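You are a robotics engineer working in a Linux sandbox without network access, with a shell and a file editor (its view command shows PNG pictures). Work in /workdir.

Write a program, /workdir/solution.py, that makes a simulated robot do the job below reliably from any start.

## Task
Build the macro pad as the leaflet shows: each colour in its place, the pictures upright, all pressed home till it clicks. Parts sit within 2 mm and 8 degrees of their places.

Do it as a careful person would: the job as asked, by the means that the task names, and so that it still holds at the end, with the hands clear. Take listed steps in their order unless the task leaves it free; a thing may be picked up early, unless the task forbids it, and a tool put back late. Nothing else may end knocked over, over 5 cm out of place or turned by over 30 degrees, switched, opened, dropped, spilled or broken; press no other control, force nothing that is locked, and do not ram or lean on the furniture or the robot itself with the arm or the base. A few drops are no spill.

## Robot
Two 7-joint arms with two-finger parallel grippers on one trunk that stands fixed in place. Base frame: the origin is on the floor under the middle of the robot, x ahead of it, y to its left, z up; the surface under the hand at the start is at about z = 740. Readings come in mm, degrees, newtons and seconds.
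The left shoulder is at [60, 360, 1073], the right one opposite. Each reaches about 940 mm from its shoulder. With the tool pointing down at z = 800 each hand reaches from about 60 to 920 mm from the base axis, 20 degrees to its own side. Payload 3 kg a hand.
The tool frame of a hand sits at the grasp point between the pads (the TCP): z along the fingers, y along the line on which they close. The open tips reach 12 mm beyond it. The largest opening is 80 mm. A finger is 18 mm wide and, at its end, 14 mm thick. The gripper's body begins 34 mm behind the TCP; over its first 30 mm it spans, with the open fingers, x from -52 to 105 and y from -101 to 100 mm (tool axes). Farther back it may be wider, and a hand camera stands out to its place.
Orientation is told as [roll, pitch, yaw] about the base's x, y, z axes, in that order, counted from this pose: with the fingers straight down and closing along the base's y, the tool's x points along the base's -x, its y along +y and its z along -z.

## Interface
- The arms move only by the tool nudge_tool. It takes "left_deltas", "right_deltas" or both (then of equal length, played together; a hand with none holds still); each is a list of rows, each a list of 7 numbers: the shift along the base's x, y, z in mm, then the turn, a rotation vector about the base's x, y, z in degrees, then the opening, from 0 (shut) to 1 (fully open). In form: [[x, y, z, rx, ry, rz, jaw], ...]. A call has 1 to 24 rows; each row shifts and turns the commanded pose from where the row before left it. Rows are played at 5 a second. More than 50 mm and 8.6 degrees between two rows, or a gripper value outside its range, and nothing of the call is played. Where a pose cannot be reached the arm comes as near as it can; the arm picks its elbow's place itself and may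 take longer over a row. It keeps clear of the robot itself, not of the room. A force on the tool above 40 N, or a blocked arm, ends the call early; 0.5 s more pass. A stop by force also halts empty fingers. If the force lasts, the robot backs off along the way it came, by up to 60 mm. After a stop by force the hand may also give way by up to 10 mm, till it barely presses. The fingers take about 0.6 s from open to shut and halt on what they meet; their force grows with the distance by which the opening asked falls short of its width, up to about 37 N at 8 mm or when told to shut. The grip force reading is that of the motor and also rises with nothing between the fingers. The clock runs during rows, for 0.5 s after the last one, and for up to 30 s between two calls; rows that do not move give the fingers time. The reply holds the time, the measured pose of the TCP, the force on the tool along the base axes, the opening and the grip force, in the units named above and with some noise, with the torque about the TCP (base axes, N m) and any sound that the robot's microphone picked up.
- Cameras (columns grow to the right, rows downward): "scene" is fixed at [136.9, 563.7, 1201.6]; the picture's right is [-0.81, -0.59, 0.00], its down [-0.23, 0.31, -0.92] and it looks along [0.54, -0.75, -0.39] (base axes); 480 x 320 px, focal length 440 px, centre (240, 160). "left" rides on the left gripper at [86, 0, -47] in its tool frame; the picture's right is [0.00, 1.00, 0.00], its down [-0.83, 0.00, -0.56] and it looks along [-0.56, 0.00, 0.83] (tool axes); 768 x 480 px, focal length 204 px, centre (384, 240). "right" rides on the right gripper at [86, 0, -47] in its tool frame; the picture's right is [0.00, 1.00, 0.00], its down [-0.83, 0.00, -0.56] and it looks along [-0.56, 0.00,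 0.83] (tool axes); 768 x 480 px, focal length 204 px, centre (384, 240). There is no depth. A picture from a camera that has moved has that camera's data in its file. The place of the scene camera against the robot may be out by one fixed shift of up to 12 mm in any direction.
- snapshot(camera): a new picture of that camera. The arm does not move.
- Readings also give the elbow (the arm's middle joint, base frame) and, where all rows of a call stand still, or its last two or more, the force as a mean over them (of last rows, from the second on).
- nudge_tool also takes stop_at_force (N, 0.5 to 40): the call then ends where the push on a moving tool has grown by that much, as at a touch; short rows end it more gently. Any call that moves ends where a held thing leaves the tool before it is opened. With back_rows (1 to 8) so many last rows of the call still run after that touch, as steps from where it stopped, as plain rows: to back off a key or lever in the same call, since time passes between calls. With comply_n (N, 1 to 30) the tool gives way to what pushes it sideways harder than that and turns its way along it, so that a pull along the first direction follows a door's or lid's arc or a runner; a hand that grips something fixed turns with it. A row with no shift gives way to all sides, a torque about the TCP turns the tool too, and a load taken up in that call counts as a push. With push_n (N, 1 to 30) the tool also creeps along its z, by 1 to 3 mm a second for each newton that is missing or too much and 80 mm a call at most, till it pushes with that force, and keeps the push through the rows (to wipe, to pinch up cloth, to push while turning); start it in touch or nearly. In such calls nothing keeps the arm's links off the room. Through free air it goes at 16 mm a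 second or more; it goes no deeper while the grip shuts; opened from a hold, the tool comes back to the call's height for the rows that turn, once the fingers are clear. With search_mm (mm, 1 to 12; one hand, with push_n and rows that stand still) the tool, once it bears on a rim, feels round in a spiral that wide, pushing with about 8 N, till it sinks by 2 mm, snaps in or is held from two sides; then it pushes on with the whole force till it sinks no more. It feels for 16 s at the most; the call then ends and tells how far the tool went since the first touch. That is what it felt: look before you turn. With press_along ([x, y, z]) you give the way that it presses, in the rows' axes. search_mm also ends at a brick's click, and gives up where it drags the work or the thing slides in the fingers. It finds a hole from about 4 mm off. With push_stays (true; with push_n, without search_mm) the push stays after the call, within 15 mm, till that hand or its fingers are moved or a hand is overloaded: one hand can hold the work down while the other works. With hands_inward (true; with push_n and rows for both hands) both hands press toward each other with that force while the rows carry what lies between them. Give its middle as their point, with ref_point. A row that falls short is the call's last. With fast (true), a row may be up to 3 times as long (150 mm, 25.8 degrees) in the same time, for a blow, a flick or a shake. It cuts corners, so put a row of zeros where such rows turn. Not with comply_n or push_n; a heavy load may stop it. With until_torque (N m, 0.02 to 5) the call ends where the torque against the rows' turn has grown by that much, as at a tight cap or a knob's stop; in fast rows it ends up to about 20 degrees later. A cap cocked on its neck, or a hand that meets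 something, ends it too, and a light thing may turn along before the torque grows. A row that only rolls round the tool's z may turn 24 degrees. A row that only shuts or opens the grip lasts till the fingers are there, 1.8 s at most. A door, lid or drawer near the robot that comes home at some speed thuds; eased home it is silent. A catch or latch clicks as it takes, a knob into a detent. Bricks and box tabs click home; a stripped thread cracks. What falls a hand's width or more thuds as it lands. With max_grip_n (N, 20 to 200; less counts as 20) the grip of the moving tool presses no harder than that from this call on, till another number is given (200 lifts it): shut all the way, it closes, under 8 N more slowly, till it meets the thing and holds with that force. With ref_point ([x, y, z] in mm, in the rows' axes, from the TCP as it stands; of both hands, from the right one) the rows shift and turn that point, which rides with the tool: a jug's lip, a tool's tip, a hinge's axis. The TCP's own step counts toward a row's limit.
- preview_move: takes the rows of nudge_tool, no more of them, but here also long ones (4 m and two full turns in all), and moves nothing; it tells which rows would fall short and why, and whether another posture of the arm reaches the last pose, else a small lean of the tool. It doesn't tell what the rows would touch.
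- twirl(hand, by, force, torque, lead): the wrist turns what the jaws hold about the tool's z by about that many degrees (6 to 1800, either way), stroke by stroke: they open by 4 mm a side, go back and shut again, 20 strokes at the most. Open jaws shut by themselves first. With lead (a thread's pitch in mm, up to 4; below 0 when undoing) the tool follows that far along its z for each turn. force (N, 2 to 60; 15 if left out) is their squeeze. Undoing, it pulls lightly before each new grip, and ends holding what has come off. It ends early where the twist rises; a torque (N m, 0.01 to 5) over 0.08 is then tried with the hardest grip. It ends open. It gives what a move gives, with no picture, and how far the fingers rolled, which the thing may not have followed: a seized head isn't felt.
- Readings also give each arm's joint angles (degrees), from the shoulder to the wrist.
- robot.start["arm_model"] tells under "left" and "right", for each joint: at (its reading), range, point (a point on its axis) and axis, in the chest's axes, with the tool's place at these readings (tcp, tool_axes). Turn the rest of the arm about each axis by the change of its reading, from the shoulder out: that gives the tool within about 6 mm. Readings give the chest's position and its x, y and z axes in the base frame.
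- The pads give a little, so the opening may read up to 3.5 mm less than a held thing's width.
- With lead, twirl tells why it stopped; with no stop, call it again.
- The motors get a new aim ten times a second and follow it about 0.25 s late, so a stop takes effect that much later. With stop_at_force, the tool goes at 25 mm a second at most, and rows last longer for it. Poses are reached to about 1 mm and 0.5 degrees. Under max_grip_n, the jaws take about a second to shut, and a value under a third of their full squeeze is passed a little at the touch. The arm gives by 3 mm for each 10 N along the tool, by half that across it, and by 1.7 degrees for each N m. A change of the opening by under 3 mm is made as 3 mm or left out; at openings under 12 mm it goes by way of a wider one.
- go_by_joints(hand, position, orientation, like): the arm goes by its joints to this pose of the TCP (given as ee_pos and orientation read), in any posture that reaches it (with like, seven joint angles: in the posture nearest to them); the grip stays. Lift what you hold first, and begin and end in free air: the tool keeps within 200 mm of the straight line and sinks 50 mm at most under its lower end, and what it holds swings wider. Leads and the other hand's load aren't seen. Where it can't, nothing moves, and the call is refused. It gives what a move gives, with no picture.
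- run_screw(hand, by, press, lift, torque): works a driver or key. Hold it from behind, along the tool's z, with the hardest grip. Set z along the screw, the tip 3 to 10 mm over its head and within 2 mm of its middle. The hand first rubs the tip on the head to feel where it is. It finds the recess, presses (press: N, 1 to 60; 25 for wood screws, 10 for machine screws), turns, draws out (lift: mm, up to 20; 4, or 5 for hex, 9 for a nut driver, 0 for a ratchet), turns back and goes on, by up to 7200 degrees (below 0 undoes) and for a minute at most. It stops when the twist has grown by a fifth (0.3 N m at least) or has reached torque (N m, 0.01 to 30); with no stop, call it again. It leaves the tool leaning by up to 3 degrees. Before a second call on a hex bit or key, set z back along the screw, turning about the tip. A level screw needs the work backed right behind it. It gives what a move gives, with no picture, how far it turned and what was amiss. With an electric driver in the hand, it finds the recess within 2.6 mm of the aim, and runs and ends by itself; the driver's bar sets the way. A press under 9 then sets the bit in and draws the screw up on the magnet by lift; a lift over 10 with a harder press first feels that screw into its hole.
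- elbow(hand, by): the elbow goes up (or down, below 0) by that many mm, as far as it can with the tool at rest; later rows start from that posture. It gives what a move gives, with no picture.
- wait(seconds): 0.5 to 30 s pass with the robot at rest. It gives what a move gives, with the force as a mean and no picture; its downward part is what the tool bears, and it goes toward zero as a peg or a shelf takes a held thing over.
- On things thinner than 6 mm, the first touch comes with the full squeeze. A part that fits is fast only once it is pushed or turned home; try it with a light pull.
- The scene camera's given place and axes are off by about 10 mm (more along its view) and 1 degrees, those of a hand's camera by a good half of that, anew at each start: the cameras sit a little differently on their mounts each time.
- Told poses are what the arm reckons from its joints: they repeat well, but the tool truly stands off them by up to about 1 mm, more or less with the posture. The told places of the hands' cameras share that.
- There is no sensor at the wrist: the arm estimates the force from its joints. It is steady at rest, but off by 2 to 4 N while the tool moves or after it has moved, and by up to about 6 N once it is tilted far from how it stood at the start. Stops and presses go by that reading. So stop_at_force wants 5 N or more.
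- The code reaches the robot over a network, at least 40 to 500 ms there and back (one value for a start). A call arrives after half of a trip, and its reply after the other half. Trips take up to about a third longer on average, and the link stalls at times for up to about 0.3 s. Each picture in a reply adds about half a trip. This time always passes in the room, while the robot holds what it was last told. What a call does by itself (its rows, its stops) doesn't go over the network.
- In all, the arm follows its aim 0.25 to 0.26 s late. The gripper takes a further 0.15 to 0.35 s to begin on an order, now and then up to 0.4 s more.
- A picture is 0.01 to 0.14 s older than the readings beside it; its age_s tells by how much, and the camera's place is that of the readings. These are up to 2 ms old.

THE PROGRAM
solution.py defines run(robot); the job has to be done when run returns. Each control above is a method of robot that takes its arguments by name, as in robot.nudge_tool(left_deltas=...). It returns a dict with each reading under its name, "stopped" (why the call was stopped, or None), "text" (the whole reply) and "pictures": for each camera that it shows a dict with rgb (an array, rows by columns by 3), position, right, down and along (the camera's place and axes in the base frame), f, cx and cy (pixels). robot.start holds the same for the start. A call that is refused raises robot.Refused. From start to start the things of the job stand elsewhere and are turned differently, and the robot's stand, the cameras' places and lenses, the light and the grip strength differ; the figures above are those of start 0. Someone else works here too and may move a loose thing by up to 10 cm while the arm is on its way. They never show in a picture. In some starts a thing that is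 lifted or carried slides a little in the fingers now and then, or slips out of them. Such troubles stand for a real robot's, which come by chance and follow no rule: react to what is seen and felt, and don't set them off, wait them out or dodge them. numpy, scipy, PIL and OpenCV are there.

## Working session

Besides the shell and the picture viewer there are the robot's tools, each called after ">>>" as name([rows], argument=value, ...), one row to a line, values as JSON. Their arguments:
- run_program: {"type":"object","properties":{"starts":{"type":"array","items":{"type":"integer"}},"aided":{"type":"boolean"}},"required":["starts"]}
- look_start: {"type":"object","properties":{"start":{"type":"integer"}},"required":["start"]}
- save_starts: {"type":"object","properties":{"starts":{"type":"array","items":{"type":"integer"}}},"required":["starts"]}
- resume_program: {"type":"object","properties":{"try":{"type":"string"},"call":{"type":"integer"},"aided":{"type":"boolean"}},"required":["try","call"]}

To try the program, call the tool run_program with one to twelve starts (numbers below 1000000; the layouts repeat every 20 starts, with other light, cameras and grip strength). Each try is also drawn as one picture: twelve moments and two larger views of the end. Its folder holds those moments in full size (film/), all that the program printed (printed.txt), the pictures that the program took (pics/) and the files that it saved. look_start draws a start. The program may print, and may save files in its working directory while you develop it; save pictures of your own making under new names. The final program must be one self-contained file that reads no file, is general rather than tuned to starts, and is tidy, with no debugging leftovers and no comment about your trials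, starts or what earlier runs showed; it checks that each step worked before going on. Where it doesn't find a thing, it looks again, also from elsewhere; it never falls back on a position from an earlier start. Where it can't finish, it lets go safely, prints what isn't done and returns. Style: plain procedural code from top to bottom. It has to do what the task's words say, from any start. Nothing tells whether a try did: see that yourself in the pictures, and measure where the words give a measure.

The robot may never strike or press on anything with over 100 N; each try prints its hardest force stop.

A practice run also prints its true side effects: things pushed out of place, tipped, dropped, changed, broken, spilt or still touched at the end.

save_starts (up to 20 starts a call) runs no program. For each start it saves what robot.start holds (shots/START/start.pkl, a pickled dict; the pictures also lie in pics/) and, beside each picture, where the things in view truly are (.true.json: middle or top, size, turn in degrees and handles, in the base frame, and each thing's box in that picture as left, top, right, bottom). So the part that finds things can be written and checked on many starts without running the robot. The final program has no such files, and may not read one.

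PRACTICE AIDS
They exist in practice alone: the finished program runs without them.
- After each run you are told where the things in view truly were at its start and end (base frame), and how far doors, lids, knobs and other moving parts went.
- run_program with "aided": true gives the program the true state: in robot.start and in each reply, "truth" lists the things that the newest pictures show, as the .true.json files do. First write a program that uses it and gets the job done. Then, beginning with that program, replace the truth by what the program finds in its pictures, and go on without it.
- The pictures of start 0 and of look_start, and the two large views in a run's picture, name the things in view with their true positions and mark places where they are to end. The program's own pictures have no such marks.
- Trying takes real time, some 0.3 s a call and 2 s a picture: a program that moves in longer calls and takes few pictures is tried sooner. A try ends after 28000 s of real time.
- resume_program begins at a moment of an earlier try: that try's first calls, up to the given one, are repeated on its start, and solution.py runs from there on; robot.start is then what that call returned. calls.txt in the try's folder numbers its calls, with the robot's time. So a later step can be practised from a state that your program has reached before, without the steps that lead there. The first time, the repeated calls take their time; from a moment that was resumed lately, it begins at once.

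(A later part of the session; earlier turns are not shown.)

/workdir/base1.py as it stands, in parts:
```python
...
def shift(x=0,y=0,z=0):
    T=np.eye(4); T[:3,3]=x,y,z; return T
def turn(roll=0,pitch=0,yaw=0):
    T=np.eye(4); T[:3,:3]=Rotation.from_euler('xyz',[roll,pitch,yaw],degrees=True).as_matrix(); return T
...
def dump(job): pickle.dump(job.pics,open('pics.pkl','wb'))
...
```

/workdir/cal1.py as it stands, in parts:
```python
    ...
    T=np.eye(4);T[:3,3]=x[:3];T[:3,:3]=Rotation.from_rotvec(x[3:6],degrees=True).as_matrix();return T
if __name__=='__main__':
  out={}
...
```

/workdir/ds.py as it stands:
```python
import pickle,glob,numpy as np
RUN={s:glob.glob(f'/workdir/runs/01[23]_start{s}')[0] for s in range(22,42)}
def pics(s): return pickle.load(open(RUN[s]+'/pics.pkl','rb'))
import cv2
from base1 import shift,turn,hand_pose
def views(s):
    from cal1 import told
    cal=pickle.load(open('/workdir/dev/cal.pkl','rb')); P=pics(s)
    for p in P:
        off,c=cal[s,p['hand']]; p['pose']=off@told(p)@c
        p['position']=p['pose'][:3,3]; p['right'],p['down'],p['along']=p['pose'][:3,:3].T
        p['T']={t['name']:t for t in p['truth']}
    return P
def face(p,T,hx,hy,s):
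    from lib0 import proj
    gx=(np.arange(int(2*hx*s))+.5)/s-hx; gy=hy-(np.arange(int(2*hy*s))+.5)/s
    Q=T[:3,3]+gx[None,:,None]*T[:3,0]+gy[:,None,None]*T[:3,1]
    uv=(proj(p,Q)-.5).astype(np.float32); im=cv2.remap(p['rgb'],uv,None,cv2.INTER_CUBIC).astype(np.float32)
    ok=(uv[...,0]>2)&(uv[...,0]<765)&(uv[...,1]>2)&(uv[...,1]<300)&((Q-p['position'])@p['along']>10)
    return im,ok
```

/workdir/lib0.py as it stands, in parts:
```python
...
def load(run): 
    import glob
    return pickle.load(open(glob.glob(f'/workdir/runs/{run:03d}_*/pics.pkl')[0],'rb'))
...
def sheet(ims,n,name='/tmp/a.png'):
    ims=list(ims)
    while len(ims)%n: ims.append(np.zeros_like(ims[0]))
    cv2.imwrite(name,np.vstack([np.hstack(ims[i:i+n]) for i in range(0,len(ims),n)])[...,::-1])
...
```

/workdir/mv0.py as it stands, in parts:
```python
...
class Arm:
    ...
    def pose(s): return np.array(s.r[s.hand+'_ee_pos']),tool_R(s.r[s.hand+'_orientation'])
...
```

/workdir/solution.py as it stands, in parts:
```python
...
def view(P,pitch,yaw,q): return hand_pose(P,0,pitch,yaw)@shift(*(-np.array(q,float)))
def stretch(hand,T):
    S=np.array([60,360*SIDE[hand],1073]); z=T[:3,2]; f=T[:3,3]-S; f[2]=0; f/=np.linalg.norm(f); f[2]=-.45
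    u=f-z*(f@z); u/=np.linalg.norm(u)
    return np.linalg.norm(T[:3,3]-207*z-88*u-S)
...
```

```bash
cd /workdir; cat > vis.py <<'E'
from functools import lru_cache
from types import SimpleNamespace
import cv2
import numpy as np
from scipy.ndimage import gaussian_filter
from scipy.spatial.transform import Rotation
from base1 import shift, turn
from numpy.linalg import inv, norm

PALETTE = {
    'red': (1.12, .42, .37), 'yellow': (1.3, 1.05, .38), 'blue': (.42, .56, .95),
    'green': (.48, .83, .51), 'white': (1.38, 1.32, 1.25), 'purple': (.77, .54, .95),
    'orange': (1.36, .72, .31), 'teal': (.35, .85, .82), 'pink': (1.32, .76, .89),
    'black': (.37, .36, .36), 'steel': (1.3, 1.27, 1.27), 'brass': (1.5, 1.14, .44),
    'slate': (.5, .49, .57), 'laminate': (.37, .67, .47), 'grey': (1.05, 1.05, 1.05),
    'wood': (1.34, 1.13, .86),
}
SYMBOLS = {
    'play': [(-2.9, 4.4), (-2.9, -4.4), (4.4, 0)],
    'camera': [(-5.1, 2.3), (-5.1, -2.3), (-4.5, -2.9), (1.3, -2.9), (1.9, -2.3), (1.9, -.5), (5.3, -3),
               (5.3, 3), (1.9, .5), (1.9, 2.3), (1.3, 2.9), (-4.5, 2.9)],
    'bell': [(0, 4.6), (-1.8, 3.8), (-2.6, 1.6), (-4.5, -2.6), (-.6, -2.6), (-1.1, -3.7), (0, -4.7),
             (1.1, -3.7), (.6, -2.6), (4.5, -2.6), (2.6, 1.6), (1.8, 3.8)],
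    'microphone': [(0, 5.1), (-1.4, 4.5), (-2, 3.1), (-2, .1), (-.7, -1.6), (-.7, -3.9), (-3.1, -3.9), (-3.1, -5.4),
                   (3.1, -5.4), (3.1, -3.9), (.7, -3.9), (.7, -1.6), (2, .1), (2, 3.1), (1.4, 4.5)],
    'heart': [(0, 2.9), (-1.2, 4), (-3, 4.1), (-4.6, 2.7), (-4.5, .6), (0, -4.7), (4.5, .6), (4.6, 2.7), (3, 4.1), (1.2, 4)],
    'flash': [(1.9, 5.7), (-4, -.9), (-.7, -.9), (-1.9, -5.7), (4, 1.15), (.7, 1.15)],
}
KEYS = [(-46, 15), (-16, 15), (14, 15), (-46, -15), (-16, -15), (14, -15)]
POSTS = [(-64, 21), (-64, -21), (65, 12), (65, -12)]
KNOB_AT = (46, 0)
SHAPE = dict(pin=1.9,rb=6.0,rc=6.95,zc=-4.,zd=-1.,rd=7.8,re=7.25,ze=3.,rf=5.5,zf=5.5,rq=3.3,
             cb=9.,cm=8.9,cz=0.5,ct=7.15,kr=10.7,kR=11.4,kz=5.)
rng = np.random.default_rng(0)

def apply(T, points):
    return np.asarray(points, float) @ T[:3, :3].T + T[:3, 3]

def polygon(radius, sides=4, at=(0, 0), stretch=(0, 0)):
    a = (np.arange(sides) + .5) * 2 * np.pi / sides
    ring = np.c_[np.cos(a), np.sin(a)]
    return ring * radius / np.cos(np.pi / sides) + np.sign(ring) * stretch + at

def solid(profile, sides=4, at=(0, 0), stretch=(0, 0)):
    return SimpleNamespace(profile=profile, sides=sides, at=at, stretch=stretch)

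def slab(length, width, low, high, colour):
    r = width / 2
    return solid([(0, low, colour), (r, low, colour), (r, high, colour), (0, high, None)], stretch=(length / 2 - r, 0))

def drawing(kind, symbol):
    S=SimpleNamespace(**SHAPE)
    if kind == 'switch':
        return [solid([(0, -6, 'black'), (S.rb, -6, 'black'), (S.rc, S.zc, 'black'), (S.rc, S.zd, 'body'), (S.rd, S.zd, 'body'),
                       (S.re, S.ze, 'body'), (S.rf, S.zf, 'body'), (S.rq, S.zf, 'black'), (0, S.zf, None)]),
                solid([(0, -9, 'black'), (1, -9, 'black'), (S.pin, -8, 'black'), (S.pin, -6, None)], 10),
                solid([(.6, S.zf, 'body'), (.6, 9, 'body'), (0, 9, None)], stretch=(1.4, 0)),
                solid([(.6, S.zf, 'body'), (.6, 9, 'body'), (0, 9, None)], stretch=(0, 1.4))], []
    if kind == 'cap':
        ink = 'black' if symbol in ('heart', 'bell') else 'white'
        return [solid([(0, 0, 'body'), (2.3, 0, 'body'), (2.3, -3.5, 'body'), (8, -3.5, 'body'), (8, -5.5, 'body'),
                       (S.cb, -5.5, 'body'), (S.cm, S.cz, 'body'), (S.ct, 5.5, 'body'), (0, 5.5, None)])], [(SYMBOLS[symbol], 5.5, ink)]
    if kind == 'knob':
        return [solid([(0, 0, 'body'), (3.2, 0, 'body'), (3.2, -8.5, 'body'), (S.kr, -8.5, 'knurl'), (S.kr, S.kz, 'body'), (S.kR, S.kz, 'body'),
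                       (S.kR, 8.5, 'body'), (0, 8.5, None)], 24)], []

def inside(solids, points):
    hit = np.zeros(points.shape[:-1], bool)
    for s in solids:
        outline = np.array([p[:2] for p in s.profile], float)
        outline = np.vstack([(0, outline[0, 1]), outline, (0, outline[-1, 1])])
        low = outline[:, 1].min() - .2
        mask = np.zeros((int(np.ptp(outline[:, 1]) * 10) + 6, int(outline[:, 0].max() * 10) + 4), np.uint8)
        cv2.fillPoly(mask, [np.round((outline - (0, low)) * 10).astype(np.int32)], 1)
        x, y = (np.abs(points[..., i] - s.at[i]) - s.stretch[i] for i in (0, 1))
        r = np.maximum(x, y) if s.sides == 4 else np.hypot(x, y)
        hit |= mask[np.clip((points[..., 2] - low) * 10 + .5, 0, mask.shape[0] - 1).astype(int),
                    np.clip(r * 10 + .5, 0, mask.shape[1] - 1).astype(int)] > 0
    return hit

def direction_bin(d):
    rise = np.arctan2(d[..., 2], np.hypot(d[..., 0], d[..., 1])) / np.pi + .5
    heading = np.arctan2(d[..., 1], d[..., 0]) / (2 * np.pi) + .5
    return np.minimum(rise * 18, 17).astype(int) * 24 + np.minimum(heading * 24, 23).astype(int)

def unit(v):
    return v / np.maximum(norm(v, axis=-1, keepdims=True), 1e-9)

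@lru_cache(None)
def model(kind, symbol=None):
    solids, decals = drawing(kind, symbol)
    faces, edges = [], []
    for s in solids:
        rings = [np.c_[polygon(r, s.sides, s.at, s.stretch), np.full(s.sides, z)] for r, z, _ in s.profile]
        below = None
        for a, b, (_, _, colour) in zip(rings, rings[1:], s.profile):
            a2, b2 = np.roll(a, -1, 0), np.roll(b, -1, 0)
            normal = unit(np.cross(b2 - a, b - a2))
            for k in range(s.sides):
                faces.append((a[k], a2[k], b[k], b2[k], normal[k], colour))
                edges.append((a[k], b[k], normal[k], normal[k - 1], colour == 'knurl' and .3))
                if below:
                    edges.append((a[k], a2[k], normal[k], below[0][k], colour != below[1]))
            below = normal, colour
    up = np.array([0, 0, 1.])
    for outline, z, _ in decals:
        ring = np.c_[outline, np.full(len(outline), z)]
        edges += [(a, b, up, up, 1) for a, b in zip(ring, np.roll(ring, -1, 0))]
    rise, heading = np.meshgrid(((np.arange(18) + .5) / 18 - .5) * np.pi, ((np.arange(24) + .5) / 24 - .5) * 2 * np.pi, indexing='ij')
    views = np.stack([np.cos(rise) * np.cos(heading), np.cos(rise) * np.sin(heading), np.sin(rise)], -1).reshape(-1, 3)
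    areas = np.array([norm(np.cross(f[3] - f[0], f[2] - f[1])) / 2 for f in faces])
    edges = [e for e in edges if e[4] or e[2] @ e[3] < .999]
    lengths = np.array([norm(e[1] - e[0]) for e in edges])
    points, normals, tangents, colours, weights = [], [], [], [], []
    for i in range(1600):
        t = (i // 2 * .6180339887) % 1
        sizes = lengths if i % 2 else areas
        ends = np.cumsum(sizes)
        k = np.searchsorted(ends, t * ends[-1], 'right')
        u = (ends[k] - t * ends[-1]) / sizes[k]
        if i % 2:
            a, b, n1, n2, mark = edges[k]
            p, n, tangent, colour = a + u * (b - a), unit(n1 + n2), unit(b - a), None
            seen = (views @ n1 > 0) * 1 + (views @ n2 > 0)
            crease = max(mark, .5 * (n1 @ n2 < .95))
            w = np.choose(seen, [0, 1, crease]) * norm(np.cross(views, tangent), axis=1) * ends[-1] * EDGE
        else:
            a, a2, b, b2, n, colour = faces[k]
            w1, w2 = norm(a2 - a), norm(b2 - b)
            v = u if abs(w1 - w2) < 1e-6 else (np.sqrt(w1 ** 2 + u * (w2 ** 2 - w1 ** 2)) - w1) / (w2 - w1)
            h = (i // 2 * .7548776662) % 1
            p, tangent = (1 - v) * (a + h * (a2 - a)) + v * (b + h * (b2 - b)), np.zeros(3)
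            for outline, z, ink in decals:
                if abs(p[2] - z) < .01 and cv2.pointPolygonTest(np.float32(outline), tuple(p[:2]), False) > 0:
                    colour = ink
            w = np.maximum(views @ n, 0) * ends[-1]
        points.append(p), normals.append(n), tangents.append(tangent), colours.append(colour), weights.append(w)
    points, weights = np.array(points), np.array(weights).T
    starts = (points + .15 * np.array(normals)).astype(np.float32)
    for reach in (0, .4, .8, 1.5, 2.5, 4, 6, 8, 11):
        weights[inside(solids, starts + reach * views[:, None].astype(np.float32))] = 0
    names = sorted({c for c in colours if c})
    corners = np.array([p for f in faces for p in f[:4]])
    return SimpleNamespace(points=np.float32(points), tangents=np.float32(tangents), weights=np.float32(weights), colours=names,
                           layers=np.array([8 + names.index(c) if c else -1 for c in colours]),
                           corners=np.unique(corners.round(3), axis=0), radius=norm(corners, axis=1).max())
EDGE = 2.5

def project(view, points):
    q = (np.asarray(points) - view.pose[:3, 3]) @ view.pose[:3, :3]
    return q[..., :2] / np.maximum(q[..., 2:], 1) * view.focal + view.centre

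def colour_bin(rgb):
    r, g, b = np.moveaxis(np.log(np.maximum(rgb, 0) + .06), -1, 0)
    cell = np.stack([(r - g) / .04 + 32, (b - g) / .04 + 40, (r + g + b) / .36 + 22])
    return np.ravel_multi_index(cell.astype(int), (70, 64, 30), mode='clip')

def colour_density(bins):
    counts = np.bincount(bins.ravel(), minlength=70 * 64 * 30).reshape(70, 64, 30)
    return gaussian_filter(np.float32(counts / bins.size), (.8, .8, .8), truncate=3).ravel()

@lru_cache(None)
def paint_density(colour):
    n = 40000
    shade = np.exp(rng.triangular(-.85, -.05, .35, (n, 1)))
    tint = rng.normal(1, .015, (n, 3))
    paint = np.array(PALETTE[colour])
    if colour == 'steel':
        paint = paint * (np.array(PALETTE['wood']) / 1.1) ** (rng.random((n, 1)) ** 3)
    sheen = rng.exponential(.04, (n, 1)) - .04 * paint.min()
    rgb = np.sqrt(np.maximum((shade * paint * tint) ** 2 + sheen * shade ** 2, 0)) + rng.normal(0, .015, (n, 3))
    return colour_density(colour_bin(rgb))

def window(view, centre, radius):
    ball = centre + radius * unit(np.array([(x, y, z) for x in (-1, 0, 1) for y in (-1, 0, 1) for z in (-1, 0, 1)], float))
    uv = project(view, ball)
    u0, v0 = np.clip(uv.min(0), 0, view.limit - 8).astype(int)
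    u1, v1 = np.clip(uv.max(0), (u0 + 8, v0 + 8), view.limit).astype(int)
    rgb = view.image[v0:v1, u0:u1]
    bins = colour_bin(rgb)
    logs = cv2.GaussianBlur(np.log(rgb + .15), (0, 0), .5)
    du, dv = cv2.Scharr(logs, -1, 1, 0) / 32, cv2.Scharr(logs, -1, 0, 1) / 32
    edges = []
    for a in np.arange(8) * np.pi / 8:
        across = ((dv * np.cos(a) - du * np.sin(a)) ** 2).mean(2)
        along = ((du * np.cos(a) + dv * np.sin(a)) ** 2).mean(2)
        edges.append(np.log((across + G0 ** 2) / (1.5 * along + G0 ** 2)).clip(0) / 2 - .25)
    lens = np.array([[view.focal, 0, view.centre[0] - u0 + 1], [0, view.focal, view.centre[1] - v0 + 1], [0, 0, 1]])
    return SimpleNamespace(eye=view.pose[:3, 3], matrix=lens @ inv(view.pose)[:3], bins=bins, edges=edges,
                           usual=colour_density(bins)[bins] + 2e-5,
                           scale=view.focal / ((centre - view.pose[:3, 3]) @ view.pose[:3, 2]))
G0=.015
def evidence(win, colour):
    return np.log(.85 * paint_density(colour)[win.bins] / win.usual + .15).clip(None, 2)

def layer_stack(win, colours, blur):
    layers = [np.float32(a) for a in win.edges + [evidence(win, c) for c in colours]]
    if blur:
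        size = 2 * int(blur * win.scale * .7 + .5) + 1
        layers[:8] = [cv2.dilate(a, np.ones((size, size))) for a in layers[:8]]
        layers = [cv2.GaussianBlur(a, (0, 0), blur * win.scale) for a in layers]
    return np.vstack([np.pad(a, 1) for a in layers])

def scores(shape, wins, stacks, seeds, poses, count):
    points, total = shape.points[:count], 0
    homogeneous = np.float32(np.c_[points, np.ones(count)].T)
    for win, stack in zip(wins, stacks):
        eye = np.float32(np.einsum('sji,sj->si', seeds[:, :3, :3], win.eye - seeds[:, :3, 3]))
        weight = shape.weights[direction_bin(eye[:, None] - points), np.arange(count)]
        M = np.float32(win.matrix @ seeds)
        q, t = M @ homogeneous, M[:, :, :3] @ shape.tangents[:count].T
        angle = np.arctan2(t[:, 1] * q[:, 2] - q[:, 1] * t[:, 2], t[:, 0] * q[:, 2] - q[:, 0] * t[:, 2])
        layer = np.where(shape.layers[:count] < 0, np.round(angle * (8 / np.pi)) % 8, shape.layers[:count])
        q = np.float32(win.matrix @ poses) @ homogeneous
        depth, height = np.maximum(q[:, :, 2], 1), win.bins.shape[0] + 2
        u, v = q[:, :, 0] / depth, np.clip(q[:, :, 1] / depth, 0, height - 1) + np.float32(layer * height)[:, None]
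        found = cv2.remap(stack, u.reshape(-1, count), v.reshape(-1, count), cv2.INTER_LINEAR).reshape(u.shape)
        total = total + (found @ weight[:, :, None])[..., 0]
    return total * 2 / count / len(wins)

def nudged(poses, steps):
    out = np.broadcast_to(poses, steps.shape[:-1] + (4, 4)).copy()
    turns = Rotation.from_rotvec(steps[..., 3:].reshape(-1, 3), degrees=True).as_matrix()
    out[..., :3, :3] = turns.reshape(steps.shape[:-1] + (3, 3)) @ out[..., :3, :3]
    out[..., :3, 3] += steps[..., :3]
    return out

def climb(shape, wins, stacks, seeds, spread, rounds, tries, count):
    cover = np.tile(np.diag(np.square(spread) + 1e-12), (len(seeds), 1, 1))
    share = np.log(tries // 4 + .5) - np.log(np.arange(1, tries // 4 + 1))
    share /= share.sum()
    for _ in range(rounds):
        steps = rng.normal(size=(len(seeds), tries // 2, 6)) @ np.linalg.cholesky(cover).transpose(0, 2, 1)
        steps = np.concatenate([steps, -steps], 1)
        order = np.argsort(-scores(shape, wins, stacks, seeds, nudged(seeds[:, None], steps), count), 1)
        best = np.take_along_axis(steps, order[:, :tries // 4, None], 1)
        seeds = nudged(seeds, share @ best)
        cover = .4 * cover + .6 * np.einsum('k,ski,skj->sij', share, best, best)
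    merit = scores(shape, wins, stacks, seeds, seeds[:, None], count)[:, 0]
    order = np.argsort(-merit)
    return seeds[order], merit[order]

def stacks_for(part, wins, blur):
    colours = [part.colour if c in ('body', 'knurl') else c for c in part.shape.colours]
    return [layer_stack(w, colours, blur) for w in wins]

def orientations():
    out = []
    for tilt in range(0, 181, 15):
        n = max(1, round(24 * np.sin(np.radians(tilt))))
        out += [turn(yaw=360 * k / n) @ turn(pitch=tilt) @ turn(yaw=spin) for k in range(n) for spin in range(0, 90, 15)]
    return np.array(out)
ORIENT=orientations()

def middle(part, wins, near):
    g = np.arange(-12, 12.1, 1.5)
    grid = np.stack(np.meshgrid(near[0] + g, near[1] + g, np.arange(744, 790, 1.5)), -1).reshape(-1, 3)
    total = 0
    for win in wins:
        e = evidence(win, part.colour)
        if part.kind == 'switch':
            e = np.maximum(e, .7 * evidence(win, 'black'))
        e = cv2.GaussianBlur(np.float32(e), (0, 0), 5 * win.scale)
        q = np.float32(apply(np.vstack([win.matrix, (0, 0, 0, 1)]), grid))
        total = total + cv2.remap(e, q[None, :, 0] / q[:, 2] - 1, q[None, :, 1] / q[:, 2] - 1, cv2.INTER_LINEAR, borderValue=-2)[0]
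    return grid[total.argmax()], total.max() / len(wins)

def distinct(poses, n):
    keep = []
    for T in poses:
        if all(norm(T[:3, 3] - K[:3, 3]) > 1.5 or T[:3, 2] @ K[:3, 2] < .97 or max(abs(T[:3, 0] @ K[:3, :2])) < .97 for K in keep):
            keep.append(T)
        if len(keep) == n:
            break
    return np.array(keep)

def find_pose(part, wins, centre):
    shape = part.shape
    seeds = shift(*centre) @ (ORIENT[::6] if part.kind=='knob' else ORIENT)
    stacks = stacks_for(part, wins, 1.)
    seeds, _ = climb(shape, wins, stacks, seeds, [0] * 6, 0, 4, 300)
    seeds, _ = climb(shape, wins, stacks, seeds[:150], [1.2] * 3 + [6] * 3, 3, 16, 300)
    seeds = distinct(seeds, 24)
    seeds, _ = climb(shape, wins, stacks_for(part, wins, .4), seeds, [.8] * 3 + [5] * 3, 6, 24, 500)
    seeds = distinct(seeds, 4)
    if part.kind == 'cap':
        seeds = np.concatenate([seeds @ turn(yaw=a) for a in (0, 90, 180, 270)])
    stacks = stacks_for(part, wins, 0)
    seeds, _ = climb(shape, wins, stacks, seeds, [.4] * 3 + [3] * 3, 5, 32, 800)
    seeds, merit = climb(shape, wins, stacks, seeds[:2], [.25] * 3 + [2] * 3, 10, 60, 1600)
    return seeds[0], merit[0]
E
cat > t1.py <<'E'
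import sys,time
from ds import *
from vis import *
import vis
W=pickle.load(open('dev/white.pkl','rb'))
def mkview(p,s):
    return SimpleNamespace(pose=p['pose'],focal=p['f'],centre=np.array([p['cx']-.5,p['cy']-.5]),image=np.float32(p['rgb']/W[s,p['hand']]),limit=np.array([768,400]))
def mkpart(n):
    w=n.split(); kind={'switch':'switch','keycap':'cap','knob':'knob'}[w[-1]]
    sym=w[1] if kind=='cap' else None
    return SimpleNamespace(name=n,kind=kind,colour='steel' if kind=='knob' else w[0],symbol=sym,shape=model(kind,sym))
small=lambda n: any(k in n for k in('switch','keycap','knob')) and 'plate' not in n
def cases():
    out=[]
    for s in range(22,42):
        P=views(s); G={}
        for p in P:
            if small(p['tag']): G.setdefault(p['tag'],[]).append(p)
        for n,V in G.items():
            V=V[:3]; t=V[-1]['T'].get(n)
            if t and all(v['T'].get(n,{}).get('centre')==t['centre'] for v in V):
                vs=[]
                for v in V:
                    w=mkview(v,s); uv=project(w,np.array(t['centre'])); u0=int(max(0,uv[0]-130)); v0=int(max(0,uv[1]-130))
                    w.image=w.image[v0:v0+260,u0:u0+260].astype(np.float16); w.centre=w.centre-(u0,v0); w.limit=np.minimum(w.limit-(u0,v0),w.image.shape[1::-1]); vs.append(w)
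                out.append((s,n,t,vs))
    return out
if __name__=='__main__':
    C=cases(); pickle.dump(C,open('dev/cases.pkl','wb')); print(len(C))
E
python3 t1.py
cat > t2.py <<'E'
import sys,time,os
os.environ['OMP_NUM_THREADS']='1';os.environ['OPENBLAS_NUM_THREADS']='1'
from t1 import *
cv2.setNumThreads(1)
C=pickle.load(open('dev/cases.pkl','rb'))
def f32(vs): return [SimpleNamespace(**{**vars(v),'image':np.float32(v.image)}) for v in vs]
def one(i,use=(0,1,2)):
    s,n,t,vs=C[i]; vs=f32([vs[k] for k in use]); part=mkpart(n); c=np.array(t['centre']); near=c+np.random.default_rng(i).normal(0,2,3); near[2]=755
    t0=time.time()
    wins=[window(v,near,34) for v in vs]
    m,q=middle(part,wins,near); T,merit=find_pose(part,wins,m)
    return i,T,merit,m,time.time()-t0
def report(R,verbose=True):
    E={}
    for i,T,merit,m,dt in R:
        s,n,t,vs=C[i]; c=np.array(t['centre']); tilt=np.degrees(np.arccos(np.clip(T[2,2],-1,1))); yaw=np.degrees(np.arctan2(T[1,0],T[0,0]))
        k=n.split()[-1]; per=90 if k=='switch' else 180 if 'flash' in n else 360
        dy=0 if k=='knob' or t['tilt']>45 else (yaw-t['yaw']+per/2)%per-per/2
        e=np.r_[T[:3,3]-c,tilt-t['tilt'],dy]; E.setdefault(k,[]).append(e)
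        if verbose and (norm(e[:3])>1.8 or abs(e[3])>6 or abs(dy)>5): print(i,s,n,t['tilt'],e.round(1),'merit %.0f'%merit,'mid',(m-c).round(1))
    for k,e in E.items(): e=np.array(e); print(k,len(e),'med',np.median(e,0).round(2),'mad',(1.48*np.median(abs(e-np.median(e,0)),0)).round(2))
    print('time',np.mean([r[4] for r in R]))
if __name__=='__main__':
    from multiprocessing import Pool
    t0=time.time()
    for n in {c[1] for c in C}: mkpart(n)
    print('models',time.time()-t0)
    use=tuple(map(int,sys.argv[1])) if len(sys.argv)>1 else (0,1,2)
    with Pool(2) as p: R=p.starmap(one,[(i,use) for i in range(len(C))])
    pickle.dump(R,open('dev/res.pkl','wb')); report(R)
E
time python3 t2.py
```

```text
259
models 2.1858794689178467
8 22 white bell keycap 0 [ 1.000e-01 -0.000e+00 -1.700e+00  1.696e+02 -8.860e+01] merit 391 mid [ 2.5 -2.7  3. ]
12 22 volume knob 85 [-5.4 -0.   2.1 24.9  0. ] merit 295 mid [-1.5 -0.9  6.5]
16 23 volume knob 0 [-1.000e-01 -1.000e+00  0.000e+00  1.797e+02  0.000e+00] merit 297 mid [-2.7 -0.2  9.5]
19 23 white bell keycap 0 [ -0.6  -0.7  -3.6 172.5 179.5] merit 552 mid [ 3.8 -2.5 -1.5]
34 24 black flash keycap 0 [  0.7   0.2  -2.6 166.7   2.1] merit 288 mid [4.4 2.  4.5]
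36 24 pink heart keycap 0 [ -0.4   0.3  -3.5 174.   89.5] merit 516 mid [-2.2 -0.6 -6. ]
37 24 volume knob 0 [ 1.000e-01  2.000e-01 -2.000e-01  1.793e+02  0.000e+00] merit 195 mid [-4.2  3.6  4.5]
39 25 volume knob 0 [ -0.3   0.    4.4 137.    0. ] merit 119 mid [ 4.6  0.6 10.5]
41 25 red microphone keycap 0 [  -0.     0.3   -3.4  175.4 -178.9] merit 384 mid [-2.5  0.5 -6. ]
52 26 volume knob 0 [-2.500e+00  2.000e-01  1.000e-01  1.596e+02  0.000e+00] merit 198 mid [ 4.3  2.  12.5]
54 26 white bell keycap 0 [  0.   -0.3  -1.9 166.8 -92.4] merit 385 mid [ 4.1 -0.4  4.5]
69 27 volume knob 0 [ -0.4   1.4  -0.  179.4   0. ] merit 362 mid [-1.6  2.2  6. ]
82 28 black flash keycap 0 [  0.3  -0.9  -6.5 176.6  89.6] merit 337 mid [-4.  -0.9 -9. ]
84 28 white bell keycap 0 [ 1.000e-01 -0.000e+00 -3.200e+00  1.778e+02  1.794e+02] merit 510 mid [-3.1 -0.7 -3. ]
88 28 volume knob 0 [ 1.000e-01 -3.500e+00 -0.000e+00  1.572e+02  0.000e+00] merit 2 mid [ 3.  -1.1  9. ]
93 29 black flash keycap 40 [  2.7  -0.2  -2.3 115.5  -1.1] merit 490 mid [ 5.2 -1.6  1.5]
94 29 yellow switch 0 [ 1.2 -1.4  0.1  1.5 -0.4] merit 327 mid [ 2.  -0.5  4. ]
95 29 pink heart keycap 19 [ 1.7 -0.5  0.4  1.6 -0.1] merit 587 mid [ 5.6 -0.5  2.5]
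96 29 red switch 0 [ 11.1   1.9 -16.  166.1 -33.5] merit 59 mid [  8.7  -0.1 -16. ]
101 29 volume knob 0 [ -0.3   0.7  -0.3 176.6   0. ] merit 173 mid [ 2.9 -1.1  7.5]
105 30 volume knob 0 [  0.2   1.2   0.7 178.2   0. ] merit 248 mid [-3.1  2.5  6. ]
126 31 volume knob 0 [ -2.   -0.4   1.1 163.2   0. ] merit 286 mid [ 4.6  1.7 12.5]
129 32 volume knob 0 [ -0.2   1.2  10.  159.6   0. ] merit -35 mid [ 4.6  2.6 15. ]
144 33 volume knob 0 [-8.000e-01  9.000e-01 -1.000e-01  1.702e+02  0.000e+00] merit 120 mid [-4.1  4.8  5. ]
148 33 white bell keycap 0 [ -0.3   0.3  -3.9 171.5   0.7] merit 524 mid [-2.6 -0.1 -7.5]
156 34 white bell keycap 0 [  0.   -0.   -1.7 162.4 -92.6] merit 463 mid [4.1 0.1 3. ]
162 34 green switch 0 [  3.5  16.4  -4.7 144.3   1. ] merit 98 mid [-0.5 11.3 -8.5]
167 34 volume knob 0 [-0.000e+00 -1.000e-01  2.000e-01  1.786e+02  0.000e+00] merit 185 mid [-3.6  2.3  6. ]
176 35 pink heart keycap 0 [ -0.5   0.2  -3.9 179.5  89.9] merit 464 mid [ 2.6 -0.6  1.5]
177 35 volume knob 0 [ 1.000e-01 -1.000e-01 -3.000e-01  1.791e+02  0.000e+00] merit 139 mid [-4.9  5.   3. ]
193 36 volume knob 85 [-3.7 -0.2 -3.5 10.7  0. ] merit 355 mid [-3.2  0.   3.5]
200 37 white bell keycap 0 [ -0.   -0.2  -3.3 175.3  89.9] merit 519 mid [ 3.6 -2.4  1.5]
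206 37 volume knob 0 [ -1.1  -2.1   5.9 151.6   0. ] merit 50 mid [4.4 1.3 9.5]
212 38 volume knob 0 [ -1.7   1.6   1.7 153.9   0. ] merit 199 mid [-3.8  0.2  8. ]
213 38 white bell keycap 0 [  0.6  -0.3  -1.6 165.9   1.3] merit 571 mid [5.  1.  1.5]
222 39 volume knob 85 [-2.7 -0.1 -3.1 12.5  0. ] merit 274 mid [-1.6 -1.2  6.5]
232 39 black flash keycap 29 [-0.3  0.4 -2.   2.7 -0.1] merit 377 mid [ 3.7 -0.5 -1. ]
236 40 volume knob 0 [ -0.6   1.9   5.9 148.4   0. ] merit 11 mid [-4.7  1.7  7.5]
244 40 pink heart keycap 27 [  1.    0.4  -2.8 132.4  95.9] merit 496 mid [ 3.6 -0.1  0.5]
250 41 volume knob 0 [ -2.2   0.7   0.7 165.    0. ] merit 215 mid [-3.3  2.  12.5]
255 41 red microphone keycap 27 [ -1.9  -0.3  -4.4 129.2 177. ] merit -64 mid [-4.5 -0.4  2. ]
switch 119 med [ 0.01  0.2  -0.54  1.07 -0.13] mad [0.41 0.43 0.45 0.83 0.41]
keycap 120 med [-0.04  0.12 -0.07  1.78 -0.14] mad [0.41 0.53 0.5  1.12 0.62]
knob 20 med [-4.9000e-01  1.0000e-01  1.8000e-01  1.6137e+02  0.0000e+00] mad [ 0.88  0.86  0.75 23.78  0.  ]
time 0.4019418407130886
real	0m55.750s
user	1m39.837s
sys	0m6.230s
```

```bash
cd /workdir; cat > ov.py <<'E'
from t2 import *
from lib0 import sheet
def overlay(v,shape,T,c,half=17,size=200,gain=150):
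    o=v.pose[:3,3]; a=c-o; D=norm(a); a=a/D
    r=np.cross(a,[0,0,1]) if abs(a[2])<.97 else -v.pose[:3,0]
    r=unit(r-a*(r@a)); d=np.cross(a,r); g=(np.arange(size)-size/2+.5)*2*half/size
    im=cv2.remap(np.float32(v.image),np.float32(project(v,c+g[None,:,None]*r+g[:,None,None]*d)),None,cv2.INTER_CUBIC)
    im=np.clip(im*gain,0,255).astype(np.uint8)
    if T is not None:
        eye=apply(inv(T),o); w=shape.weights[direction_bin(eye-shape.points),np.arange(len(shape.points))]
        m=(shape.layers<0)&(w>0); Q=apply(T,shape.points[m])-o; Q=Q/(Q@a)[:,None]*D
        for u,vv in np.c_[Q@r,Q@d]*size/2/half+size/2:
            if 0<=u<size and 0<=vv<size: im[int(vv),int(u)]=(0,255,255)
    return im
if __name__=='__main__':
    R={r[0]:r for r in pickle.load(open('dev/res.pkl','rb'))}; ims=[]
    for i in map(int,sys.argv[1:]):
        s,n,t,vs=C[i]
        for v in vs:
            im=overlay(v,mkpart(n).shape,R[i][1],np.array(t['centre'])); cv2.putText(im,f"{i} {t['tilt']}",(2,12),0,.45,(255,255,255)); ims.append(im)
    sheet(ims,9)
E
python3 ov.py 8 12 16 34 88 96 162 129 193 255 94 95
```

```text
(no output)
```

View /tmp/a.png

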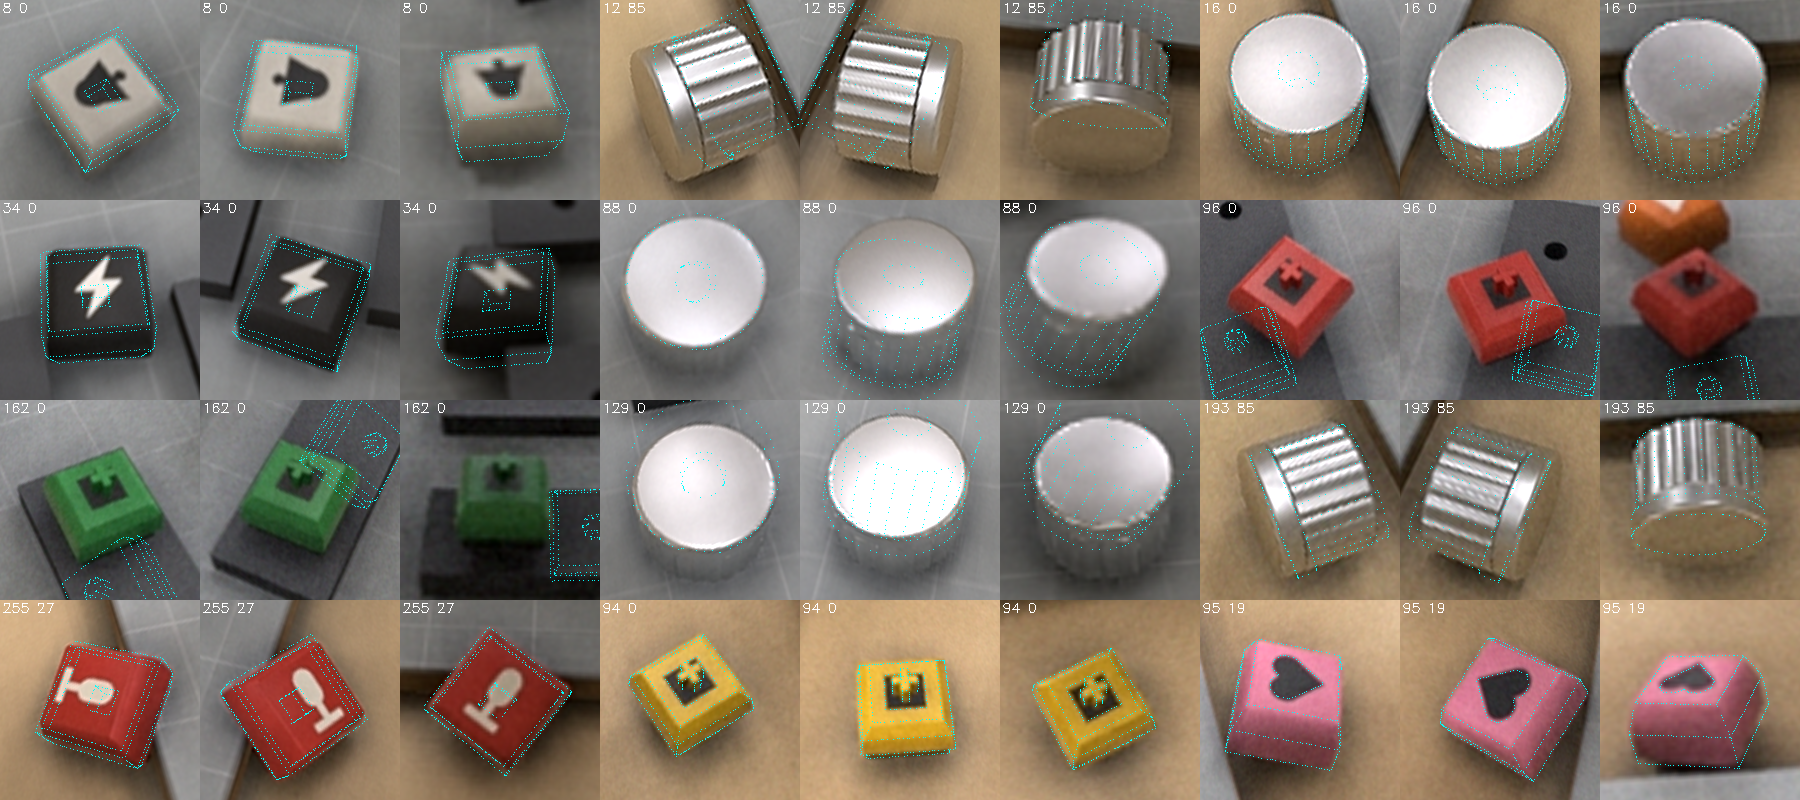

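```bash
cd /workdir; python3 - <<'E'
s=open('vis.py').read()
i=s.index('def orientations():')
s=s[:i]+'''RESTING = {'switch': (0, 31, 74, 98, 124, 140), 'cap': (0, 92, 112, 180), 'knob': (0, 85, 180)}
LEVELS = (740, 748, 755, 763, 771)

@lru_cache(None)
def attitudes(kind, resting):
    spins = {'switch': 90, 'cap': 360, 'knob': 1}[kind]
    if resting:
        return np.array([turn(yaw=a) @ turn(pitch=tilt) @ turn(yaw=spin) for tilt in RESTING[kind]
                         for a in range(0, 360 if tilt % 180 else spins, 10) for spin in range(0, spins if tilt % 180 else 1, 90)])
    rings = [(tilt, round(20 * np.sin(np.radians(tilt)))) for tilt in range(18, 180, 18)]
    return np.array([turn(yaw=360 * k / n) @ turn(pitch=tilt) @ turn(yaw=spin)
                     for tilt, n in rings for k in range(n) for spin in range(0, spins, 18)])

def middles(part, wins, near):
    g = np.arange(-12, 12.1, 1)
    z, x, y = np.meshgrid(np.arange(740, 790.), near[0] + g, near[1] + g, indexing='ij')
    grid = np.stack([x, y, z, np.ones_like(z)], -1).reshape(len(z), -1, 4)
    total = 0
    for win in wins:
        e = cv2.GaussianBlur(np.float32(evidence(win, part.colour).clip(0)), (0, 0), 5 * win.scale)
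        q = grid @ win.matrix.T
        total = total + cv2.remap(e, np.float32(q[..., :2] / q[..., 2:] - 1), None, cv2.INTER_LINEAR)
    return grid[np.arange(len(grid)), total.argmax(1), :3], total.max() / len(wins)

def distinct(poses, n):
    keep = []
    for T in poses:
        if all(norm(T[:3, 3] - K[:3, 3]) > 2 or np.trace(T[:3, :3].T @ K[:3, :3]) < 2.9 for K in keep):
            keep.append(T)
        if len(keep) == n:
            break
    return np.array(keep)

def find_pose(part, wins, centres):
    shape, found = part.shape, []
    coarse, medium, fine = (stacks_for(part, wins, blur) for blur in (1, .4, 0))
    for resting in (True, False):
        seeds = attitudes(part.kind, resting)
        heights = np.add.outer(LEVELS, -(seeds[:, 2, :3] @ shape.corners.T).min(1))
        seeds = np.tile(seeds, (len(LEVELS), 1, 1))
        seeds[:, :3, 3] = centres[np.int32(heights.ravel() - 739.5)]
        free = np.array([1, 1, 1, not resting, not resting, 1]) * [1, 1, 1, 5, 5, 5]
        seeds, _ = climb(shape, wins, coarse, seeds, free, 0, 4, 160)
        seeds, _ = climb(shape, wins, coarse, seeds[:120], free * 1.5, 4, 16, 300)
        seeds, _ = climb(shape, wins, medium, distinct(seeds, 20), free * .8, 6, 24, 500)
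        seeds = distinct(seeds, 3)
        if part.kind == 'cap':
            seeds = np.concatenate([seeds @ turn(yaw=a) for a in (0, 90, 180, 270)])
        seeds, _ = climb(shape, wins, fine, seeds, free * .5, 5, 32, 800)
        seeds, merit = climb(shape, wins, fine, seeds[:2], free * .25, 10, 48, 1600)
        found.append((seeds[0], merit[0]))
    return found
'''
s=s.replace("""    return np.log(.85 * paint_density(colour)[win.bins] / win.usual + .15).clip(None, 2)""",
"""    odds = .85 * paint_density(colour)[win.bins] / win.usual + .15
    return np.log(odds).clip(0, 1) if colour == 'steel' else np.log(odds).clip(None, 1.5)""")
s=s.replace("""    if colour == 'steel':
        paint = paint * (np.array(PALETTE['wood']) / 1.1) ** (rng.random((n, 1)) ** 3)
""","").replace("'steel': (1.3, 1.27, 1.27)","'steel': (1.6, 1.57, 1.57)")
s=s.replace("(0, 0, 'body'), (3.2, 0, 'body'), (3.2, -8.5, 'body')","(0, 0, 'black'), (3.2, 0, 'black'), (3.2, -8.5, 'body')")
open('vis.py','w').write(s)
s=open('t2.py').read()
s=s.replace("m,q=middle(part,wins,near); T,merit=find_pose(part,wins,m)\n    return i,T,merit,m,","m,q=middles(part,wins,near); F=find_pose(part,wins,m); T,merit=F[0] if F[0][1]+25>F[1][1] else F[1]\n    return i,T,merit,(F[0][1],F[1][1]),")
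s=s.replace("'mid',(m-c).round(1))","np.round(m))").replace("if verbose and (norm(e[:3])>1.8","if verbose and (m[1]>m[0]+15 or norm(e[:3])>2")
s=s.replace("C=pickle","np.set_printoptions(suppress=True)\nC=pickle")
open('t2.py','w').write(s)
E
time python3 t2.py
```

```text
models 2.5618271827697754
15 23 pink heart keycap 0 [ -0.6  -1.   -3.7 180.   88.4] merit 414 [414. 410.]
17 23 black flash keycap 0 [-0.7 -1.  -0.1  0.  -0.2] merit 800 [800. 825.]
19 23 white bell keycap 0 [ -0.7  -0.9  -3.8 180.  179.3] merit 483 [483. 494.]
52 26 volume knob 0 [-0.8 -0.6 -2.1  0.   0. ] merit 480 [480. 498.]
61 26 orange play keycap 0 [  0.1   0.   -4.4 180.   -0.3] merit 195 [195. 191.]
65 27 white bell keycap 180 [-1.   1.1 -0.3 -0.   0. ] merit 756 [756. 772.]
82 28 black flash keycap 0 [  0.8  -0.6  -4.8 174.1  -1.1] merit 332 [300. 332.]
83 28 green switch 0 [ 0.1 -0.1 -0.8  0.  -0.1] merit 273 [273. 296.]
93 29 black flash keycap 40 [  2.7  -0.6  -2.7 112.   -0.6] merit 397 [348. 397.]
95 29 pink heart keycap 19 [  2.2  -0.2  -3.  161.  -90. ] merit 349 [349. 352.]
99 29 teal camera keycap 32 [ 0.5 -1.4 -0.3  2.4 -0. ] merit 445 [224. 445.]
102 29 red microphone keycap 36 [ 0.4  0.6 -0.7  2.7 -1.8] merit 169 [ -8. 169.]
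126 31 volume knob 0 [ 0.1  0.1 -1.4  8.2  0. ] merit 544 [513. 544.]
133 32 orange play keycap 40 [-0.3  1.  -1.2  4.   1. ] merit 233 [ 51. 233.]
144 33 volume knob 0 [ 0.4 -0.  -1.4  7.3  0. ] merit 524 [499. 524.]
154 33 teal camera keycap 37 [-0.1 -0.5 -0.5  1.2  0.5] merit 286 [ 34. 286.]
176 35 pink heart keycap 0 [ -0.5   0.2  -3.9 180.   89.9] merit 388 [388. 388.]
177 35 volume knob 0 [-0.2  0.  -1.4  0.   0. ] merit 450 [450. 470.]
181 36 orange play keycap 30 [-0.4  0.2  0.3  2.3  0.1] merit 279 [102. 279.]
185 36 pink heart keycap 0 [   0.2    0.1   -3.1  180.  -179.7] merit 412 [412. 403.]
186 36 white bell keycap 43 [  2.    0.2  -1.8 109.6   0.8] merit 371 [331. 371.]
193 36 volume knob 85 [-10.8  -0.6  -5.6 -19.3   0. ] merit 397 [356. 397.]
200 37 white bell keycap 0 [   0.2   -0.8   -2.5  180.  -179.4] merit 485 [485. 474.]
205 37 pink heart keycap 0 [  -0.6    0.2   -3.5  180.  -179.3] merit 402 [402. 392.]
210 38 red microphone keycap 24 [-0.3  0.3 -1.   0.9 -2.4] merit 180 [ -7. 180.]
213 38 white bell keycap 0 [  0.    0.1  -3.4 180.    0.3] merit 514 [514. 517.]
214 38 black flash keycap 21 [ 0.2 -0.3 -0.9  0.9 -2.5] merit 411 [259. 411.]
232 39 black flash keycap 29 [  1.   -0.6  -5.1 115.6  -3.9] merit 229 [189. 229.]
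233 40 yellow switch 0 [-0.3  0.4 -0.1  0.  -0.6] merit 278 [278. 294.]
243 40 white switch 140 [ 0.2  0.2 -0.7 -0.   0. ] merit 379 [379. 394.]
244 40 pink heart keycap 27 [  0.9   0.1  -1.4 117.4 100.4] merit 390 [352. 390.]
245 40 teal camera keycap 0 [ 0.   0.6 -0.   0.6 -0.4] merit 505 [278. 505.]
255 41 red microphone keycap 27 [ -1.7  -0.5  -3.8 126.9 -97.1] merit -96 [-159.  -96.]
switch 119 med [-0.02  0.22 -0.53  0.   -0.07] mad [0.35 0.42 0.43 0.   0.49]
keycap 120 med [-0.03  0.14 -0.03  0.   -0.04] mad [0.38 0.53 0.5  0.   0.61]
knob 20 med [-0.25  0.05 -1.17  0.    0.  ] mad [0.5  0.48 0.46 0.   0.  ]
time 0.8669855033108627
real	1m57.315s
user	3m31.531s
sys	0m12.447s
```

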